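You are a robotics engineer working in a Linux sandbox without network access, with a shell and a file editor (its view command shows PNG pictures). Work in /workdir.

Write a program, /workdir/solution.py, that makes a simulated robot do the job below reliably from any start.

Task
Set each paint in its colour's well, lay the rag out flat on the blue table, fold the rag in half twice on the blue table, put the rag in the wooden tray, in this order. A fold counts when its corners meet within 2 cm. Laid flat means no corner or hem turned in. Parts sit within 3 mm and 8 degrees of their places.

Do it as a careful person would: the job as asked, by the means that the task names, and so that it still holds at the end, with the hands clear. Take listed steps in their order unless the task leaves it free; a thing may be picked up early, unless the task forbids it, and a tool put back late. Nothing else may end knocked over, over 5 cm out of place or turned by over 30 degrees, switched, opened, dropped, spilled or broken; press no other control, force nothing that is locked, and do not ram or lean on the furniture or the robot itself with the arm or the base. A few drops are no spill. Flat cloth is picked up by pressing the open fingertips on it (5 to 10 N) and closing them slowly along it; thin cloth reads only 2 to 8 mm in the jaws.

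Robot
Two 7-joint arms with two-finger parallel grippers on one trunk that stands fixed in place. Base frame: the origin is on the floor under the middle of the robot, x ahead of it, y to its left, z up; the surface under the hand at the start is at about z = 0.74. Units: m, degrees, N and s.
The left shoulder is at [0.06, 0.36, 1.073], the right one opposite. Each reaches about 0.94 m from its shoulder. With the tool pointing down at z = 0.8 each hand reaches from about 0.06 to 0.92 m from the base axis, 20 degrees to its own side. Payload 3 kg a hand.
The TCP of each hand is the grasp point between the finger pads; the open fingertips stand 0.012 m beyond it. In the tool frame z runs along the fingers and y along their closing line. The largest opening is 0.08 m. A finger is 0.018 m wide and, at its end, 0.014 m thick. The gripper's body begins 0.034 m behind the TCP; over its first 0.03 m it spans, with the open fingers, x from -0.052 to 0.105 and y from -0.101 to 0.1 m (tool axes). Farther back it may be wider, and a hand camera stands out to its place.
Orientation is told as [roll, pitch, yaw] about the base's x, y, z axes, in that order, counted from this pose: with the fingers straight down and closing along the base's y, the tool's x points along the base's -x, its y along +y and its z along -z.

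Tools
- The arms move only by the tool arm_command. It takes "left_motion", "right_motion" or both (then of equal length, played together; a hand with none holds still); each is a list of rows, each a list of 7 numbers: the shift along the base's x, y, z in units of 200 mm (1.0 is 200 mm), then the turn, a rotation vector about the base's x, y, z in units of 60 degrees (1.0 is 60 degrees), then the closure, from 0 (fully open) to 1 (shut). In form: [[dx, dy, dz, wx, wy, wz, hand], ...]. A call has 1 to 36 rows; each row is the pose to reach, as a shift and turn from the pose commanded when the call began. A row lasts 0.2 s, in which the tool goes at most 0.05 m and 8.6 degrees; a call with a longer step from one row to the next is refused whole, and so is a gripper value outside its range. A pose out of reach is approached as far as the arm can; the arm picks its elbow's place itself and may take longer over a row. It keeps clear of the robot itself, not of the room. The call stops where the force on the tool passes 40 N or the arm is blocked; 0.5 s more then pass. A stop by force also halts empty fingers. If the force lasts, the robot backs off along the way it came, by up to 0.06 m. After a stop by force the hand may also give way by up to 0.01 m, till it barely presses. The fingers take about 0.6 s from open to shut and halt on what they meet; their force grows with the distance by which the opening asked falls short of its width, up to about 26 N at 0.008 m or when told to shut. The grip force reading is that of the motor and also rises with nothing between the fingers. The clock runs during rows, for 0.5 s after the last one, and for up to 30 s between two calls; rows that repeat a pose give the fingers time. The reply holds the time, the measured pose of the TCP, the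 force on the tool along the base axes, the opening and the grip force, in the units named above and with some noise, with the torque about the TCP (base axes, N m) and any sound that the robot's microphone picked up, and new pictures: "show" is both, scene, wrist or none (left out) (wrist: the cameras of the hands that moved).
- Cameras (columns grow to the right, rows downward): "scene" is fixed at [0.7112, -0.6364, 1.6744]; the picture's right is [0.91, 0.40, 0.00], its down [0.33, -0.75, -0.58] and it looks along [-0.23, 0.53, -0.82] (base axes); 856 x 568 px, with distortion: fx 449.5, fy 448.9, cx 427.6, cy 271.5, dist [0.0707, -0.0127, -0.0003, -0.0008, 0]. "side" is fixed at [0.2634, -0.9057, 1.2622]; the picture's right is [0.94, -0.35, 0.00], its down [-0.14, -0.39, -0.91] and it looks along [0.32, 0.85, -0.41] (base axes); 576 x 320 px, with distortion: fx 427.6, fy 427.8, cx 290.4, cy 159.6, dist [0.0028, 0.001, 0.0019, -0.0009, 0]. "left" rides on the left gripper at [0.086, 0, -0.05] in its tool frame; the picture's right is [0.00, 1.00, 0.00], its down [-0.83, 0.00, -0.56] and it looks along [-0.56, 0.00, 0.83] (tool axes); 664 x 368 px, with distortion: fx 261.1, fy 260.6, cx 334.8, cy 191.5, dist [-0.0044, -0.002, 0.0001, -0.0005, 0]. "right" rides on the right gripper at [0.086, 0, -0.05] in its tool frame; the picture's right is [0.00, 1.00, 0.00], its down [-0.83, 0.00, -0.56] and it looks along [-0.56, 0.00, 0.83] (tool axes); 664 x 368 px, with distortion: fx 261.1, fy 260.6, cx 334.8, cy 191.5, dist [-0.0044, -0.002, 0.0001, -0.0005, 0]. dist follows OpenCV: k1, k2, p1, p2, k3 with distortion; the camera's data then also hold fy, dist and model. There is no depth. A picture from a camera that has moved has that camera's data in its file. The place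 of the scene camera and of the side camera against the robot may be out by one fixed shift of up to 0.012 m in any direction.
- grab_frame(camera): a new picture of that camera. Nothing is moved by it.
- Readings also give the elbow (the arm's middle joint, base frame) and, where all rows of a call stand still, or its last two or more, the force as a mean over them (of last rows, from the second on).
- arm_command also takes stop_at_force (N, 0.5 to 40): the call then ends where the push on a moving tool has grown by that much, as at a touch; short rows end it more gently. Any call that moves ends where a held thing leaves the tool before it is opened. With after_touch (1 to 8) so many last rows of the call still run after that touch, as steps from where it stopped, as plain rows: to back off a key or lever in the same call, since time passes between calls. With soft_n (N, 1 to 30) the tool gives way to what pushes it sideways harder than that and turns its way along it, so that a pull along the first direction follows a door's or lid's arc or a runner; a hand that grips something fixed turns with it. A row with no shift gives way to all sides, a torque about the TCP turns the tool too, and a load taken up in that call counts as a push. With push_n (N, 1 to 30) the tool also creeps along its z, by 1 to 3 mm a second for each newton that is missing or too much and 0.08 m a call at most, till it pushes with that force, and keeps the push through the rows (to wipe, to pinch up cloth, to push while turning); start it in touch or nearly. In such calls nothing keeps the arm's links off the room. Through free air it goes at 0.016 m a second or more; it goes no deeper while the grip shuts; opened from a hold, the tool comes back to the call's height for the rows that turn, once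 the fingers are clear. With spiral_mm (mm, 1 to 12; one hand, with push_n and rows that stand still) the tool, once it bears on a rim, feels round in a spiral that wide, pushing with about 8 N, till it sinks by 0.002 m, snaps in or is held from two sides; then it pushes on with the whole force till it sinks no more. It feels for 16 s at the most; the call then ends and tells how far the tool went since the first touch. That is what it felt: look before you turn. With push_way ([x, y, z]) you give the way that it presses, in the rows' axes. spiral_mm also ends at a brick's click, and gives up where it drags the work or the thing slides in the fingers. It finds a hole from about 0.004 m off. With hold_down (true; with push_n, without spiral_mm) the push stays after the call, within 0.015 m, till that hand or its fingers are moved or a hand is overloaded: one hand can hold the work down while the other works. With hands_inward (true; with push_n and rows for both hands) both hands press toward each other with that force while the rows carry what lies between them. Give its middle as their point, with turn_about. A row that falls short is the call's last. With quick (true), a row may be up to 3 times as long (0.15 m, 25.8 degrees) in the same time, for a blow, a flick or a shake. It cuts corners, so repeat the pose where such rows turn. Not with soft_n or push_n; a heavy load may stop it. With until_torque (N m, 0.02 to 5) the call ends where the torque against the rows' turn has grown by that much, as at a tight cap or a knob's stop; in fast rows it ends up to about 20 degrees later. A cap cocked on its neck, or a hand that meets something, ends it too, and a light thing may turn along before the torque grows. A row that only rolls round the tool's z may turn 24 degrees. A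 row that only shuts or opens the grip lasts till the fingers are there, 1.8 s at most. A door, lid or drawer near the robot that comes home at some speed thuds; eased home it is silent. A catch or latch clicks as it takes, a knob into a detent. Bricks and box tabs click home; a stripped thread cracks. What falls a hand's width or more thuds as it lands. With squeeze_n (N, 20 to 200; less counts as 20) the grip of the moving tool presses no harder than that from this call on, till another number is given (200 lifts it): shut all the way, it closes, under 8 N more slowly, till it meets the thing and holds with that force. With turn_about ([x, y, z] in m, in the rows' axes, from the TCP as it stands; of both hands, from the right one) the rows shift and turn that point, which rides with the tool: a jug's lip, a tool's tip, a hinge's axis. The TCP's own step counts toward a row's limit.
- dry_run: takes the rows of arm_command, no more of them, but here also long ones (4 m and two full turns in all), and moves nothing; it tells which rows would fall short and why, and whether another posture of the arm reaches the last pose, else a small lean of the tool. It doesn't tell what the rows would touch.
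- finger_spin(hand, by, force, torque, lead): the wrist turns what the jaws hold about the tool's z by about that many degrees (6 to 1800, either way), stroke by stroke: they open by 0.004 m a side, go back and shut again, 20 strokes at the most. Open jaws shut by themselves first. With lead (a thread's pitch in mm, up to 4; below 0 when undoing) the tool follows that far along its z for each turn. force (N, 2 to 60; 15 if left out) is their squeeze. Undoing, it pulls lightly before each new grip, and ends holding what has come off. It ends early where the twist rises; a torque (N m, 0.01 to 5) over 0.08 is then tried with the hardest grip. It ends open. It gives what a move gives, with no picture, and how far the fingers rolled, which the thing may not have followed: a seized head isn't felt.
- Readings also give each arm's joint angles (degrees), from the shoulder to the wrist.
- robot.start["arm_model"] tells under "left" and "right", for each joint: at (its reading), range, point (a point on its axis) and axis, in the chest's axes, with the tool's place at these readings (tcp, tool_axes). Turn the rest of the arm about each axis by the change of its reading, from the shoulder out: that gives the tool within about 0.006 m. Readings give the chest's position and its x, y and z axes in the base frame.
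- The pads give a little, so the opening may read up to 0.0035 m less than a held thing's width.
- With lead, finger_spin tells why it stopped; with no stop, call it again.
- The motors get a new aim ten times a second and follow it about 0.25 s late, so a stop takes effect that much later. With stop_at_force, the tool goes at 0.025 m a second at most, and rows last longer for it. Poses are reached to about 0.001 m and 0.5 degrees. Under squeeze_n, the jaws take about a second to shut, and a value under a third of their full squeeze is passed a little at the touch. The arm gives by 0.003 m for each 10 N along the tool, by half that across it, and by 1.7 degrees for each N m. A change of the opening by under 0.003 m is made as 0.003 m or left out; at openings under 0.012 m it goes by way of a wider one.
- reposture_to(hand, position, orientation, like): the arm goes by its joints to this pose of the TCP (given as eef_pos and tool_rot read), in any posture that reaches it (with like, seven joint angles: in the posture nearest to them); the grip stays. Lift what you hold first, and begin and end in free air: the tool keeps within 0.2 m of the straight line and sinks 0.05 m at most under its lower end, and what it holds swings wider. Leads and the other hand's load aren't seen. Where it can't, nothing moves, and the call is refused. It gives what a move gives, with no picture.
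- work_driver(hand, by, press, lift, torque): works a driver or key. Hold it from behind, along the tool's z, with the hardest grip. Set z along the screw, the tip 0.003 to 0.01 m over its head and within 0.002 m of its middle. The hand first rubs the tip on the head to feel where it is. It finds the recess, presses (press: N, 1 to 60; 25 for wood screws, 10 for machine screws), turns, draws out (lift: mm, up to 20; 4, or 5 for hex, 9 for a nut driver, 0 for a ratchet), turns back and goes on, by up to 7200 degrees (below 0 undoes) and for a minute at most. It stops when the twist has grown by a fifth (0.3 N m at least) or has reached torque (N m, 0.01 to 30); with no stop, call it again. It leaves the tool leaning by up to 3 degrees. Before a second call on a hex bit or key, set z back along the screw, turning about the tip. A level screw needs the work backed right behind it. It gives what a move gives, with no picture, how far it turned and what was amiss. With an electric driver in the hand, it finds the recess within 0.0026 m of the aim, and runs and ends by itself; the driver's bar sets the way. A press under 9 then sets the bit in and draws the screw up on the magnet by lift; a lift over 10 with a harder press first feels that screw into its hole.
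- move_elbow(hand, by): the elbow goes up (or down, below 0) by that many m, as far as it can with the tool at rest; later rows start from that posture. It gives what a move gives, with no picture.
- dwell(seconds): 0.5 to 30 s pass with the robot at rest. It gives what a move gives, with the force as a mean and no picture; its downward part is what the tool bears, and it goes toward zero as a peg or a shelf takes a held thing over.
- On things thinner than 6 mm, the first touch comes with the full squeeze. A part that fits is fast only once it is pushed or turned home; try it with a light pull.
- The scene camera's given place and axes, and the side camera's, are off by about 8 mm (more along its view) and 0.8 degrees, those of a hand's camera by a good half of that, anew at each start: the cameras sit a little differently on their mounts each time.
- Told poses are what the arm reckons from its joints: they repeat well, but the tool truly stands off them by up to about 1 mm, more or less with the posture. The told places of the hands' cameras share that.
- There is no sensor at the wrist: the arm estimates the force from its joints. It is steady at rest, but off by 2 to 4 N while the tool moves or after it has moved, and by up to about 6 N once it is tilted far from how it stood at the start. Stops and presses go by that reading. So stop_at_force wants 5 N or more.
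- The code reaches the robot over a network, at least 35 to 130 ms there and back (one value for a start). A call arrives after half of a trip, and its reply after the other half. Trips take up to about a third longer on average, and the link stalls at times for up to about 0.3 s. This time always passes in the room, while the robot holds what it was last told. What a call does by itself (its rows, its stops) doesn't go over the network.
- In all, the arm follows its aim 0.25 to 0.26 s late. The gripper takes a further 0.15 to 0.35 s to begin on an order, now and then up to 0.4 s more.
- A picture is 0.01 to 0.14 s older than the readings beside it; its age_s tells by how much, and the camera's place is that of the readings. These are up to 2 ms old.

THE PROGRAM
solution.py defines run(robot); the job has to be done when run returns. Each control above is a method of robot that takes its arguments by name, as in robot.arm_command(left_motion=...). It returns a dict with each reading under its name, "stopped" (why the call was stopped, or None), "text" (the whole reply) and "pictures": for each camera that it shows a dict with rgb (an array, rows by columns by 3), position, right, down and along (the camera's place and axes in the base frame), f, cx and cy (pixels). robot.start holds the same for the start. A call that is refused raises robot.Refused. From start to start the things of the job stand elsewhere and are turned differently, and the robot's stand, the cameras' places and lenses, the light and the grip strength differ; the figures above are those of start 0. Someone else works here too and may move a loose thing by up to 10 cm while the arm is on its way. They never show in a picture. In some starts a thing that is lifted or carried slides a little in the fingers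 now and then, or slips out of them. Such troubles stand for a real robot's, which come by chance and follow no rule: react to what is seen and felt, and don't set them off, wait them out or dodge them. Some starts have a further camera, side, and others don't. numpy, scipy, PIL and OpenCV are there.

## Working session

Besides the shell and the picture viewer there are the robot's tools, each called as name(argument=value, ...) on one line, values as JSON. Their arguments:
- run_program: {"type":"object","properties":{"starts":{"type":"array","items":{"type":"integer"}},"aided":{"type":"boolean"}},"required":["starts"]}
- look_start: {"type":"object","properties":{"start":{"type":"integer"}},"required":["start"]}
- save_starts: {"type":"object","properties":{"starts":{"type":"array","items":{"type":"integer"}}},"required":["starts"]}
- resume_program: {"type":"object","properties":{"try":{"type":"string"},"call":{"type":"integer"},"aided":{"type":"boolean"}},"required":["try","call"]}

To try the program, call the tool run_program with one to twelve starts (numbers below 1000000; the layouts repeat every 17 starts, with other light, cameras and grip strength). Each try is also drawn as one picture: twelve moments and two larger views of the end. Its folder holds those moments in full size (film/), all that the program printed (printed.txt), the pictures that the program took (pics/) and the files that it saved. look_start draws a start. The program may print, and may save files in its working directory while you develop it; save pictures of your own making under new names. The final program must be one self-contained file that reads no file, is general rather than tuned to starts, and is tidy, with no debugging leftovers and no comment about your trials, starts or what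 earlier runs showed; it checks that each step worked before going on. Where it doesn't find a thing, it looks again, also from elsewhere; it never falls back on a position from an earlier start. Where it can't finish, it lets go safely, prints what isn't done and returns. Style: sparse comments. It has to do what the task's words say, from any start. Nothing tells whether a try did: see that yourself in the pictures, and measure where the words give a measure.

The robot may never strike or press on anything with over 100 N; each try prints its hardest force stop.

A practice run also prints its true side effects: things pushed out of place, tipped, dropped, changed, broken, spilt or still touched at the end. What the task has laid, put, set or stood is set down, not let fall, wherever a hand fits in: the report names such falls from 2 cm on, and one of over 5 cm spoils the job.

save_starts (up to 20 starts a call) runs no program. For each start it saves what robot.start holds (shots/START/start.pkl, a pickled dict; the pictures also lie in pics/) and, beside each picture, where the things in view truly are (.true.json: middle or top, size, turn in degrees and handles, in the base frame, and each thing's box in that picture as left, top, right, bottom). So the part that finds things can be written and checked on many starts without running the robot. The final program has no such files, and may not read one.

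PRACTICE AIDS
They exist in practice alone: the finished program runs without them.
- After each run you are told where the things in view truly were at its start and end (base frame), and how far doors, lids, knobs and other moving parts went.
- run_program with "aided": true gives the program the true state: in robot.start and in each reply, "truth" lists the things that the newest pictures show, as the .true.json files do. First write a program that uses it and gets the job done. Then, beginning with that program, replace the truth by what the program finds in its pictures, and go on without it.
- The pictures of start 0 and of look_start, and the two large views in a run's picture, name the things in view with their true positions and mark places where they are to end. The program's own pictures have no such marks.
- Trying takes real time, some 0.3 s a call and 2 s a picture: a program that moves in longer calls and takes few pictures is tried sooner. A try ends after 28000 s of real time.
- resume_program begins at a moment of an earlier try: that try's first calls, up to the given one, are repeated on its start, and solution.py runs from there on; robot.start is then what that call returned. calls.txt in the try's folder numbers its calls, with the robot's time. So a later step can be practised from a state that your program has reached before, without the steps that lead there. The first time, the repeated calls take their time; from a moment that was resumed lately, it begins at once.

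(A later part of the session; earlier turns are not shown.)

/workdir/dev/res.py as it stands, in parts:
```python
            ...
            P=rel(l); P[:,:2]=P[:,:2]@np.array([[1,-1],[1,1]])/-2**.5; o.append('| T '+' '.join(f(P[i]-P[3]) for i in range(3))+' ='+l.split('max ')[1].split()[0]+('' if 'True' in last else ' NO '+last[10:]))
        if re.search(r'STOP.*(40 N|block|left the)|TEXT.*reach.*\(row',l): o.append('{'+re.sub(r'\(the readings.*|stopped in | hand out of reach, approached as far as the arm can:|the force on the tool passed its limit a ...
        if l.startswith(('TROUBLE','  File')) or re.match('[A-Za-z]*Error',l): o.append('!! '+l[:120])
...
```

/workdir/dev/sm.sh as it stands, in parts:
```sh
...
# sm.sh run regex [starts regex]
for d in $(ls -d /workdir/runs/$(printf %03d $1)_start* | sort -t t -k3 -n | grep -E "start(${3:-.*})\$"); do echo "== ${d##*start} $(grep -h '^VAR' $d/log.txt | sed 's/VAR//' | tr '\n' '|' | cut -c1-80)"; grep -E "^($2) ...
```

```bash
cd /workdir && for s in 23 40; do grep -B11 -A6 -E 'STOP.*40 N' runs/058_start$s/log.txt | sed -E 's/ q=.*//; s/the commanded pose.*//; s/stopped in //; s/the force on the tool //' | cut -c1-140; echo; done; grep -h 'STOP.*40 N' runs/058_start23/log.txt | cut -c100-
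```

```text
#242 t=452.1 (2s) move_elbow hand=right by=0.2
    r [0.5688, -0.1781, 0.8599] [0.1, 0.1, 89.7] F=[0.1, 1.1, 2.6] gap=0.0 gf=0.0
    TEXT right hand out of reach, approached as far as the arm can: row 1
#243 t=454.3 (2s) 4 
    l [0.2785, 0.1442, 0.7753] [0.2, 0.2, -90.1] F=[-0.9, 0.2, -1.2] gap=0.0 gf=0.1
    r [0.567, -0.1485, 0.7748] [0.0, -0.1, 90.2] F=[0.1, 1.0, 0.4] gap=0.0 gf=0.0
#244 t=456.1 (3s) 1 stop_at_force=6
    l [0.2788, 0.1441, 0.755] [0.1, -0.2, -90.1] F=[-0.8, 0.6, 1.4] gap=0.0 gf=0.0
    STOP row 1 (left hand): changed by as much as was asked; 
#245 t=456.7 (1s) 1 stop_at_force=6
    r [0.567, -0.1485, 0.7749] [0.0, 0.0, 90.2] F=[0.8, 1.7, -0.5] gap=0.0 gf=0.0
    STOP row 1 (left hand): passed its limit at 40 N (the readings are from after the stop); 
#246 t=458.5 (4s) 1 stop_at_force=6
    r [0.5683, -0.1486, 0.7541] [0.0, -0.1, 90.2] F=[0.3, 2.5, 2.3] gap=0.0 gf=0.1
    STOP row 1 (right hand): changed by as much as was asked; 
#247 t=459.4 (2s) 2 push_n=4
    l [0.2791, 0.144, 0.7541] [0.2, -0.1, -90.2] F=[-0.7, -0.7, 4.0] gap=0.0 gf=0.1
    r [0.5683, -0.1487, 0.754] [0.0, -0.1, 90.2] F=[0.2, 2.6, 3.5] gap=0.0 gf=0.0

    l [0.3281, 0.141, 0.7754] [-0.1, -0.4, -90.1] F=[-0.1, -0.4, 2.0] gap=0.0 gf=18.3
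    r [0.3297, -0.1338, 0.7742] [0.0, 0.0, 90.0] F=[0.3, -0.8, 0.4] gap=0.0 gf=17.8
#139 t=255.4 (3s) 1 stop_at_force=6
    l [0.3285, 0.1407, 0.7548] [0.0, 0.1, -90.2] F=[-1.6, 1.7, 2.2] gap=0.0 gf=18.0
    STOP row 1 (left hand): changed by as much as was asked; 
#140 t=257.2 (5s) 1 stop_at_force=6
    r [0.329, -0.1336, 0.755] [-0.1, -0.1, 90.0] F=[-1.0, 0.4, 0.7] gap=0.0 gf=17.7
    STOP row 1 (right hand): changed by as much as was asked; 
#141 t=257.7 (2s) 2 push_n=4
    l [0.3289, 0.1404, 0.7541] [0.1, -0.1, -90.2] F=[0.8, 0.9, 1.4] gap=0.0 gf=18.3
    r [0.3295, -0.133, 0.7545] [0.0, 0.0, 90.0] F=[-0.2, -0.8, 0.0] gap=0.0 gf=17.5
    STOP row 1 (right hand): passed its limit at 40 N (the readings are from after the stop); 
#142 t=259.5 (4s) 6 push_n=4
    l [0.2944, 0.1444, 0.7537] [0.2, -0.1, -90.2] F=[0.7, -0.6, 4.9] gap=0.0 gf=18.5
    r [0.2953, -0.1363, 0.7543] [-0.1, -0.1, 90.0] F=[1.7, 0.8, 3.6] gap=0.0 gf=17.1
#143 t=260.9 (3s) 4 
    l [0.294, 0.145, 0.8122] [0.1, -0.2, -90.2] F=[0.3, 0.6, 0.2] gap=0.0 gf=18.5
    r [0.2946, -0.1367, 0.8121] [0.0, -0.1, 90.0] F=[-0.5, 0.6, -0.6] gap=0.0 gf=17.7

 are from after the stop); the commanded pose is now the measured one
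```

```bash
cd /workdir && wc -l src/*.py && cat mk.sh
```

```text
  462 src/cloth.py
  228 src/core.py
   29 src/main.py
  225 src/paints.py
   67 src/patch.py
   60 src/see.py
  118 src/table.py
 1189 total
#!/bin/bash
# mk.sh devfile | mk.sh final
cd /workdir; S="src/core.py src/see.py src/patch.py src/paints.py src/table.py src/cloth.py"
if [ $1 = final ]; then cat $S src/main.py | grep -v '^ *log(' > solution.py; else cat $S src/main.py dev/spy.py dev/hook.py dev/$1.py > solution.py; fi
python -m pyflakes solution.py 2>/dev/null; python -c "import ast;ast.parse(open('/workdir/solution.py').read())"
```

```bash
cd /workdir && cat src/cloth.py
```

```text
RIM_GRIP = (0.116, 0.766)
TRAY_SPOTS = np.array([[0.58, -0.1], [0.58, -0.4], [0.75, -0.2], [0.45, -0.2], [0.58, 0.1]])
RAG_SPOTS = np.array([[0.58, 0.1], [0.72, 0.15], [0.45, 0.1], [0.58, -0.15], [0.58, 0.35]])
HEM_OVERHANG = 0.023
CORNER_OVERHANG = 0.031
RISE = True
LEFT_INSETS = (0.035, 0.06, 0.045)
SCOOP_POSTURE = [30, 15, 15, 130, -140, 25, 70]
SCOOP_SWINGS = (42, 38, 34, 30, 27, 24, 22, 20, 19, 18, 17, 15)


def inward(hand, angle=0.0, pitch=0.0, swing=0.0):
    """Axes that close along a bearing, with the camera away from the other hand."""
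    return tipped(facing(angle - 90 * SIDE[hand], pitch), angle, swing)


def by_tip(tip, axes, opening=None):
    return tip - FINGERTIP * axes[:, 2], axes, opening


def upright_reach(hand, spot):
    return stretch(hand, at(spot, 0.75), inward(hand)) < FULL_STRETCH - 0.004


class Tray:
    """The wooden tray, slid by its rim with the right hand; angle is the bearing of that rim."""

    def __init__(self, rig):
        self.rig = rig
        self.middle = TRAY_SPOTS[0]
        self.angle = -90.0
        self.find()
        self.home = self.middle, self.angle

    def find(self):
        self.rig.stand_aside('left')
        for spot in [self.middle, *TRAY_SPOTS]:
            for _ in range(2):
                view = self.rig.look('right', spot, 0.4, 0)
                found = Plan(view, RIM_Z).tray()
                if not found:
                    break
                self.middle = found[0]
                self.angle += wrap(found[1] - self.angle, 90)
                if np.linalg.norm(self.middle - spot) < 0.08:
                    return view
                spot = self.middle
        raise Trouble("the wooden tray wasn't found")

    def hand_pose(self, middle, angle, rise=0.0):
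        return at(middle + RIM_GRIP[0] * way(angle), RIM_GRIP[1] + rise), facing(angle + 90), None

    def slide(self, goal, angle):
        rig = self.rig
        for _ in range(5):
            self.find()
            if np.linalg.norm(self.middle - goal) < 0.02 and abs(self.angle - angle) < 8:
                return
            rig.travel('right', *self.hand_pose(self.middle, self.angle, 0.034)[:2], 0.04)
            if rig.move(right=self.hand_pose(self.middle, self.angle), stop_at_force=8):
                rig.grip(['right'], 0, rest=2, squeeze_n=60)
                if rig.gap('right') > 0.001:
                    rig.move(right=self.hand_pose(goal, angle, 0.001), step=0.025, rest=1)
                    self.middle, self.angle = goal, angle
            rig.grip(['right'], 0.035, rest=1)
            rig.shift(['right'], [0, 0, 0.08])
        raise Trouble("the wooden tray couldn't be slid")


class Folder:
    """Lays the rag flat, folds it twice and puts it in the tray.

    Hems are slid over the table's near edge, where the fingers can take all layers by their faces.
    """

    def __init__(self, rig):
        self.rig = rig
        self.palette = self.tray = self.rag = self.edge = self.lane = None
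        self.shaken = False

    def make_room(self):
        """Finds the table's near edge and a lane to work in, and slides the tray to the table's right end."""
        rig = self.rig
        self.tray = Tray(rig)
        end = self.table_limit('right', 1, [(self.tray.middle[0], y) for y in (-0.42, -0.65, -0.2)], 0.4)
        rig.stand_aside('right')
        self.lane = max(min(np.clip(0, end + 0.48, end + 0.58), self.palette.border()[:, 1].min() - 0.2), end + 0.46)
        self.edge = self.table_limit('left', 0, [(x, self.lane) for x in (0.42, 0.28, 0.6)], 0.4)
        self.edge = self.table_limit('left', 0, [(self.edge + d, self.lane) for d in (0, 0.04)], 0.2)
        log('N table', I(self.edge), 'lane', I(self.lane), 'end', I(end))
        self.tray.slide(np.array([max(self.edge + 0.21, 0.5), end + 0.14]), -90.0)

    def table_limit(self, hand, axis, spots, height):
        for spot in spots:
            limit = Plan(self.rig.look(hand, np.array(spot), height, 0), TABLE_Z).table_limit(axis)
            if limit is not None and abs(limit - spot[axis]) < 0.7 * height:
                return limit
        raise Trouble("the table's edge wasn't found")

    def look(self, spot=None, height=0.46):
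        """The outline of the part of the rag that lies on the table."""
        self.rig.stand_aside('right')
        for spot in [self.rag.middle if spot is None else spot, *RAG_SPOTS]:
            for _ in range(3):
                plan = Plan(self.rig.look('left', spot, height, 0), RAG_Z)
                mask = plan.rag([self.palette.border()])
                if not mask.any():
                    break
                self.rag = plan.outline(mask)
                if self.rag:
                    return self.rag
                spot, height = plan.grid[mask].mean(0) + [0.02, 0], min(height + 0.06, 0.56)
        raise Trouble("the rag wasn't found")

    def touch(self, hand, point, axes):
        """Lowers the fingertips until they feel the table."""
        for _ in range(3):
            self.rig.move(**{hand: (point - [0, 0, 0.008], axes, None)}, stop_at_force=6)
            if self.rig.place(hand)[2] < point[2] + 0.009 + 0.02 * np.linalg.norm(axes[:2, 2]):
                return
        raise Trouble('the fingertips met something above the table')

    def stand(self, left, right, opening, push, angle=0.0):
        """Sets the fingertips of both hands on the cloth."""
        rig, poses = self.rig, {}
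        for hand, spot in zip(HANDS, (left, right)):
            out = 0.006 * unit(spot - SHOULDER[hand][:2])
            poses[hand] = by_tip(at(spot, 0.741), within_reach(hand, at(spot + out, 0.745), inward(hand, angle)))[:2]
            if rig.place(hand)[2] < 0.84:
                rig.move(**{hand: (at(rig.place(hand), 0.86), None, None)})
        rig.move(**{h: (at(p[:2] + 0.03 * SIDE[h] * way(angle + 90), 0.86), a, opening) for h, (p, a) in poses.items()})
        for hand in HANDS:
            rig.raise_elbow(hand)
        rig.move(**{h: [(at(p, z), a, opening) for z in (0.81, 0.775)] for h, (p, a) in poses.items()}, rest=1)
        for hand in HANDS:
            self.touch(hand, *poses[hand])
        rig.shift(HANDS, [1e-5, 0, 0], rest=1, push_n=push)

    def drag(self, starts, ends):
        """Slides two spots of the cloth along the table under shut fingertips."""
        rig = self.rig
        self.stand(*starts, 0.0, 4)
        goals = {h: (rig.place(h) + at(b - a, 0), None, None) for h, a, b in zip(HANDS, starts, ends)}
        rig.move(**goals, step=0.015, count=4, rest=2, push_n=4)
        rig.shift(HANDS, [0, 0, 0.06], step=0.02)

    def push(self, start, end, axes, opening, turn=0.0, hand='right'):
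        """Slides and turns the cloth under the fingertips of one hand."""
        rig = self.rig
        rig.stand_aside(HANDS[hand == 'left'])
        point = by_tip(at(start, 0.741), axes)[0]
        rig.travel(hand, at(point, 0.785), axes, opening)
        self.touch(hand, point, axes)
        turned = Rotation.from_euler('z', turn, degrees=True).as_matrix() @ axes
        goal = rig.place(hand) + at(end - start, -0.0005)
        rig.move(**{hand: (goal, turned, None)}, step=0.012, rest=1, push_n=4, push_way=[0, 0, -1])
        rig.shift([hand], [0, 0, 0.06], step=0.02)

    def pull(self, start, end):
        """Draws one spot of the cloth along with the nearer hand."""
        def farther(hand):
            return max((p - SHOULDER[hand][:2] for p in (start, end)), key=np.linalg.norm)
        hand = min(HANDS, key=lambda h: np.linalg.norm(farther(h)))
        out = farther(hand)
        spot = SHOULDER[hand][:2] + out + 0.012 * unit(out)
        self.push(start, end, within_reach(hand, at(spot, 0.745), facing(bearing(out) - 60 * SIDE[hand])), 0.0, 0, hand)

    def draw_on_table(self):
        rag = self.look(self.rag.middle if self.rag else RAG_SPOTS[0])
        for _ in range(3):
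            if rag.points[:, 0].min() > self.edge + 0.004:
                return
            self.pull(rag.middle, rag.middle + [0.08, 0])
            rag = self.look()

    def draw_near(self):
        """Brings the far corners within reach of the upright hands."""
        for _ in range(6):
            for hand, toward, inset in (('right', -110, (-0.03, 0.02)), ('left', 180, (-0.07, -0.025))):
                corner = self.rag.corner(45 * SIDE[hand])
                grip = corner - [0.018, 0.012 * SIDE[hand]]
                far = next((d for d in np.arange(0, 0.25, 0.005) if upright_reach(hand, grip + d * way(toward))), 0.25)
                if far:
                    self.pull(corner + inset, corner + inset + (far + 0.015) * way(toward))
                    self.look()
                    break
            else:
                return
        raise Trouble("the rag couldn't be brought within reach")

    def let_go(self):
        """Opens the hands and lifts them clear."""
        self.rig.grip(HANDS, 0.044, count=2, rest=1)
        self.rig.shift(HANDS, [0, 0, 0.07], step=0.02)

    def carry_hem(self, stations, **options):
        """Moves both hands through (middle, bearing, width, height)."""
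        return self.rig.move(**{h: [(at(middle + SIDE[h] * width / 2 * way(angle + 90), z), inward(h, angle), None)
                                    for middle, angle, width, z in stations] for h in HANDS}, **options)

    def shake_out(self):
        """Hangs the rag up by its far corners and lays it down from the near hem on."""
        rig = self.rig
        left, right = self.rag.corner(45), self.rag.corner(-45)
        angle = bearing(left - right) - 90
        left, right = left + [-0.018, -0.012] @ frame(angle), right + [-0.018, 0.012] @ frame(angle)
        self.stand(left, right, 0.044, 7, angle)
        rig.shift(HANDS, [1e-5, 0, 0], 0.013, count=6, push_n=7)
        rig.grip(HANDS, 0, rest=2, push_n=7, squeeze_n=26)
        if rig.holds(HANDS):
            hem, width = np.array([np.clip(self.edge + 0.08, 0.4, 0.535), self.lane]), RAG_SIZE - 0.026
            start = np.r_[(left + right) / 2, angle, np.linalg.norm(left - right)]
            stations = []
            for share, back, z in ((0, 0.005, 0.79), (0.1, 0.05, 0.92), (0.4, 0.06, 1.052), (1, 0, 1.072)):
                now = start + share * (np.r_[hem - [0.03, 0], 0, width] - start)
                stations.append((now[:2] - back * way(now[2]), now[2], now[3], z))
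            self.carry_hem(stations, step=0.03, rest=3)
            self.carry_hem([(hem + [x, 0], 0, width, z) for x, z in (
                (-0.02, 1.052), (0.06, 0.952), (0.2, 0.83), (0.26, 0.78), (0.295, 0.759))], step=0.025, rest=1)
            self.rag.middle, self.shaken = hem + [RAG_SIZE / 2, 0], True
        self.let_go()

    def drag_hem(self, x, inset):
        """Draws the near hem straight and square to a line."""
        near = self.rag.corners()[:2]
        half = min(np.linalg.norm(near[0] - near[1]) + 0.008, RAG_SIZE - 0.001) / 2
        insets = np.array([[inset, -0.018], [inset, 0.018]])
        y = self.rag.corners()[:, 1].mean()
        self.drag(near + insets, [[x, y + half], [x, y - half]] + insets)
        self.rag.middle = np.array([x + RAG_SIZE / 2, y])

    def smooth(self, corners, diagonal):
        """Draws two opposite corners apart."""
        ends = self.rag.corners()[corners]
        apart = np.outer([1, -1], unit(ends[0] - ends[1]))
        gain = np.clip(diagonal - np.linalg.norm(ends[0] - ends[1]), 0.004, 0.04)
        self.drag(ends - 0.02 * apart, ends + (gain / 2 - 0.02) * apart)

    def lies_flat(self, slack):
        """Whether the outline is a full square, with no corner or hem missing."""
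        corners = self.rag.corners()
        sides = np.roll(corners, -1, 0) - corners
        lengths = np.linalg.norm(sides, axis=1)
        inside = [(self.rag.points - c) @ way(bearing(side) + 90) for c, side in zip(corners, sides)]
        return (np.abs(lengths - RAG_SIZE).max() < slack and np.min(inside, 0).max() < slack
                and self.rag.area > RAG_SIZE * (RAG_SIZE - slack))

    def lay_flat(self):
        self.draw_on_table()
        for attempt in range(6):
            if not self.shaken or attempt == 2 or not self.lies_flat(0.04):
                self.draw_near()
                self.shake_out()
                self.draw_on_table()
            if self.lies_flat(0.04):
                self.drag_hem(max(self.rag.corners()[:2, 0].mean() - 0.05, self.edge + 0.018), 0.03)
                for corners, diagonal in (([3, 1], 0.456), ([0, 2], 0.448)):
                    self.look()
                    self.smooth(corners, diagonal)
                self.look()
                if self.lies_flat(0.014):
                    return
        raise Trouble("the rag doesn't lie flat")

    def in_reach(self, poses):
        motion = {h + '_motion': self.rig.motion(h, [p[h] for p in poses]) for h in poses[0]}
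        return 'short' not in self.rig.robot.dry_run(**motion)['text']

    def follow(self, poses, **options):
        return self.rig.move(**{h: [p[h] for p in poses] for h in poses[0]}, **options)

    def scoop(self, ys, overhang, thickness, pitch=0.0):
        """Takes the overhanging cloth by its faces, each hand at its y."""
        rig = self.rig

        def pose(x, z, opening, swing, apart=0.0):
            """Places the lower fingertips; x counts from the table's edge and z from its top."""
            across = opening / 2 * np.array([np.cos(np.radians(swing)), 0, np.sin(np.radians(swing))])
            return {h: by_tip([self.edge + x, y + SIDE[h] * apart, TABLE_Z + z] + across, inward(h, 0, pitch, swing), opening)
                    for h, y in ys.items()}
        ready = pose(0.57 - self.edge, 0.14, 0.066, 45, 0.05)
        self.follow([{h: (point, inward(h, 0, pitch), opening) for h, (point, _, opening) in ready.items()}])
        for hand, (point, axes, _) in ready.items():
            rig.reposture(hand, point, axes, SCOOP_POSTURE)
        # Near the robot's body the fingers can't swing far while they are low, so they finish the swing higher up.
        for low in SCOOP_SWINGS:
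            depth, high = min(0.032, 0.078 * np.sin(np.radians(low)) - thickness), min(45, low + 12)
            under = min(-0.009, (depth + 0.002) * np.tan(np.radians(low)) - overhang + 0.001)
            rise = 0.0026 * max(30 - low, 0)
            path = [pose(-overhang - 0.012, 0.04, 0.078, low), pose(-overhang - 0.012, -depth, 0.078, low),
                    pose(under, -depth, 0.078, low), pose(under + 0.001, -0.005, 0.055, 0.7 * low + 0.3 * high),
                    pose(0.6 * under, 0.006, 0.035, 0.3 * low + 0.7 * high),
                    pose(0.001, 0.009 + 0.0004 * (45 - high), 0.02 + 0.3 * rise, high),
                    pose(0.001 + 0.55 * rise, 0.009 + max(rise, 0.0004 * (45 - high)), 0.02, 45)]
            if not RISE: path[-2:] = [pose(0.001, 0.009 + 0.0004 * (45 - high), 0.02, high)]
            if self.in_reach([{h: (p - [0, 0, 0.003], a, o) for h, (p, a, o) in step.items()} for step in path]):
                break
        else:
            raise Trouble("the hands can't get under the table's edge")
        log('N low', low)
        if self.follow(path[:1]) and self.follow(path[1:3], step=0.018, rest=1) and self.follow(path[3:], count=2, rest=1):
            rig.grip(ys, 0, rest=1, squeeze_n=26)
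            if rig.holds(ys):
                return True
            self.follow(path[:2:-1], count=2)
        self.follow([path[1], path[0], ready], step=0.02)
        rig.clear_away()
        return False

    def far_corner(self, hand, view, near):
        """Where a close view shows the far corner on a hand's side."""
        plan = Plan(view, RAG_Z)
        points = plan.grid[opened(plan.pale, 5) & (np.abs(plan.grid - near).max(-1) < 0.03)]
        return extreme(points, 45 * SIDE[hand]) if len(points) > 200 else near

    def align_cameras(self):
        """Makes the right camera agree with the left one on the far right corner."""
        rig, corner = self.rig, self.rag.corner(-45)
        rig.stand_aside('left')
        view = rig.look('right', corner - [0.06, 0], 0.14, 90, 10)
        off = corner - self.far_corner('right', view, corner)
        log('N align', I(off))
        if np.linalg.norm(off) < 0.015:
            rig.camera_error['right'][:3] += view.axes.T @ at(off, 0)

    def turn_over(self, overhangs, across, pitch, swing):
        """Lays the held hem on the far one; each hand with an overhang watches the far corner on its side."""
        rig = self.rig
        near = {h: self.rag.corner(135 * SIDE[h]) for h in overhangs}
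        far = {h: self.rag.corner(45 * SIDE[h]) for h in overhangs}
        grips = {h: rig.place(h)[1] + FINGERTIP * rig.axes(h)[1, 2] for h in HANDS}
        # A far hem that is out of reach is towed nearer by the held one.
        tow = np.clip(far['right'][0] - max(0.69, self.edge + 0.205), 0, 0.12)
        far = {h: corner - [0.8 * tow, 0] for h, corner in far.items()}

        def carry(xs, y, stations, step=0.02):
            poses = [{h: by_tip([xs.get(h, xs['right']) + x, grips[h] + y, TABLE_Z + z], inward(h, 0, pitch, lean))
                      for h in HANDS} for x, z, lean in stations]
            return self.follow(poses, step=step, rest=1) and rig.holds(HANDS)

        def target():
            return {h: far[h][0] - overhangs[h] for h in far}, across + np.mean([far[h][1] - near[h][1] for h in far])
        if (carry({'right': self.edge}, 0, ((0.012 - 0.4 * tow, 0.052, 40), (0.06 - tow, 0.105, 22)))
                and carry(*target(), ((-0.176, 0.115, 10), (-0.116, 0.12, 0), (-0.061, 0.088, -18), (-0.034, 0.06, -swing)))):
            far = {h: self.far_corner(h, rig.view(h), corner) for h, corner in far.items()}
            log('N far', [I(c - [self.edge, 0]) for c in far.values()], I(list(overhangs.values())))
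            self.rag.middle = far['right'] + [-0.08, (grips['left'] - grips['right']) / 2 + 0.02]
            if carry(*target(), ((-0.01, 0.036, -swing),), 0.012):
                rig.grip(HANDS, 0.04, count=2, rest=1)
                rig.shift(HANDS, [0.018, 0, 0.005], step=0.01)
                rig.shift(HANDS, [0, 0, 0.07], step=0.02)
                return True
        rig.clear_away()
        return False

    def measures(self, width, length):
        """Whether the outline has the size of the folded rag; the folds' bulges add to it."""
        excess = np.sort(self.rag.size(self.rag.heading(0))) - [width, length]
        return excess.min() > -0.02 and excess.max() < 0.028

    def first_fold(self, left_inset):
        lengths = np.subtract(*self.rag.corners()[[[3, 2], [0, 1]], 0])
        self.drag_hem(self.edge - HEM_OVERHANG, 0.05)
        corners = self.look().corners()
        overhangs = self.edge - (corners[[3, 2], 0] - lengths)
        if np.abs(overhangs - HEM_OVERHANG).max() > 0.012:
            return False
        self.align_cameras()
        if not (self.scoop({'left': corners[0, 1] - left_inset, 'right': corners[1, 1] + 0.013}, overhangs.mean(), 0.005)
                and self.turn_over(dict(zip(HANDS, overhangs)), 0.002, 0, 30)):
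            return False
        self.look()
        return self.measures(RAG_SIZE / 2, RAG_SIZE)

    def second_fold(self):
        """Turns the strip end on, with its hems to the right, and folds it like the whole rag."""
        angle, middle = self.rag.heading(90), np.array([max(self.edge + 0.19, 0.5), self.lane])
        for _ in range(3):
            self.push(self.rag.middle, middle, facing(angle - 90), OPEN, -angle)
            angle = self.look(middle).heading(0)
            if not self.measures(RAG_SIZE / 2, RAG_SIZE):
                break
            corners = self.rag.corners(angle)
            length, end = np.linalg.norm(corners[2] - corners[1]), corners[:2].mean(0)
            self.push(end + 0.06 * way(angle), np.array([self.edge - HEM_OVERHANG + 0.06, end[1]]), facing(angle), OPEN, -angle)
            corners = self.look([self.edge + 0.14, end[1]]).corners()
            overhang, y = self.edge - (corners[2, 0] - length), corners[1, 1]
            if abs(overhang - HEM_OVERHANG) < 0.012 and self.scoop({'left': y + 0.135, 'right': y + 0.015}, overhang, 0.006, -12):
                if not self.turn_over({'right': overhang}, -0.006, -12, 24):
                    break
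                self.look(height=0.32)
                return self.measures(RAG_SIZE / 2, RAG_SIZE / 2)
            angle = self.look().heading(0)
        return False

    def take_square(self):
        """Turns the loose corners to the table's edge and takes them there."""
        angle, middle = self.rag.heading(90) + 45, np.array([max(self.edge + 0.15, 0.45), self.lane - 0.05])
        for _ in range(3):
            self.push(self.rag.middle, middle, facing(angle), 0.07, -angle)
            angle = self.look(middle, 0.32).heading(45) - 45
            if not self.measures(RAG_SIZE / 2, RAG_SIZE / 2):
                break
            corner = self.rag.corner(angle + 180)
            goal = np.array([self.edge - CORNER_OVERHANG + 0.072, middle[1]])
            self.push(corner + 0.072 * way(angle), goal, facing(angle), 0.06, -angle)
            self.tray.find()
            points = self.look([self.edge + 0.08, middle[1]], 0.32).points
            ys = points[points[:, 0] < self.edge + 0.004, 1]
            self.rig.stand_aside('left')
            if len(ys) and self.scoop({'right': (ys.min() + ys.max()) / 2}, CORNER_OVERHANG - 0.004, 0.009):
                return True
            angle = self.look().heading(45) - 45
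        return False

    def lay_in_tray(self):
        """Hangs the folded rag from its corner and lays it along the tray's diagonal."""
        rig, angle = self.rig, 135 + self.tray.angle
        grip = at([self.edge, rig.place('right')[1]], 0.765)

        def carry(poses, step, rest=1):
            return rig.move(right=poses, step=step, rest=rest) and rig.holds(['right'])

        def over_tray(*stations):
            return [(at(self.tray.middle + x * way(angle), z), inward('right', angle, 0, lean), None) for x, z, lean in stations]
        lift = [(grip + [x, 0, z], inward('right', 0, 0, lean), None)
                for x, z, lean in ((0.005, 0.05, 45), (0.04, 0.15, 22), (max(0.08, 0.45 - grip[0]), 0.26, 0))]
        if carry(lift, 0.02) and carry(over_tray((0.11, 1.005, 0)), 0.025, 2):
            rig.raise_elbow('right')
            carry(over_tray((0.11, 0.957, 5), (0.04, 0.921, 20), (-0.03, 0.855, 27), (-0.08, 0.792, 27)), 0.015)
            rig.grip(['right'], 0.04, count=2, rest=1)
            rig.shift(['right'], at(-0.018 * way(angle), 0.006), step=0.01)
            rig.shift(['right'], [0, 0, 0.08], step=0.02)
            return True
        rig.clear_away()
        return False

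    def in_tray(self):
        plan = Plan(self.tray.find(), 0.748)
        self.rag = plan.outline(plan.rag())
        return bool(self.rag and self.measures(RAG_SIZE / 2, RAG_SIZE / 2)
                    and np.abs((self.rag.points - self.tray.middle) @ frame(self.tray.angle).T).max() < TRAY_SIZE / 2)

    def fold_and_stow(self, palette, done):
        """Begins again from the flat rag when a fold fails; done lists the steps that hold."""
        self.palette = palette
        self.make_room()
        for left_inset in LEFT_INSETS:
            del done[1:]
            self.lay_flat()
            done.append(STEPS[1])
            if self.first_fold(left_inset) and self.second_fold():
                done.append(STEPS[2])
                if self.take_square() and self.lay_in_tray():
                    break
        else:
            raise Trouble("the rag didn't come through the folds and the carrying")
        if not self.in_tray():
            raise Trouble("the rag doesn't lie folded inside the tray")
        done.append(STEPS[3])
```

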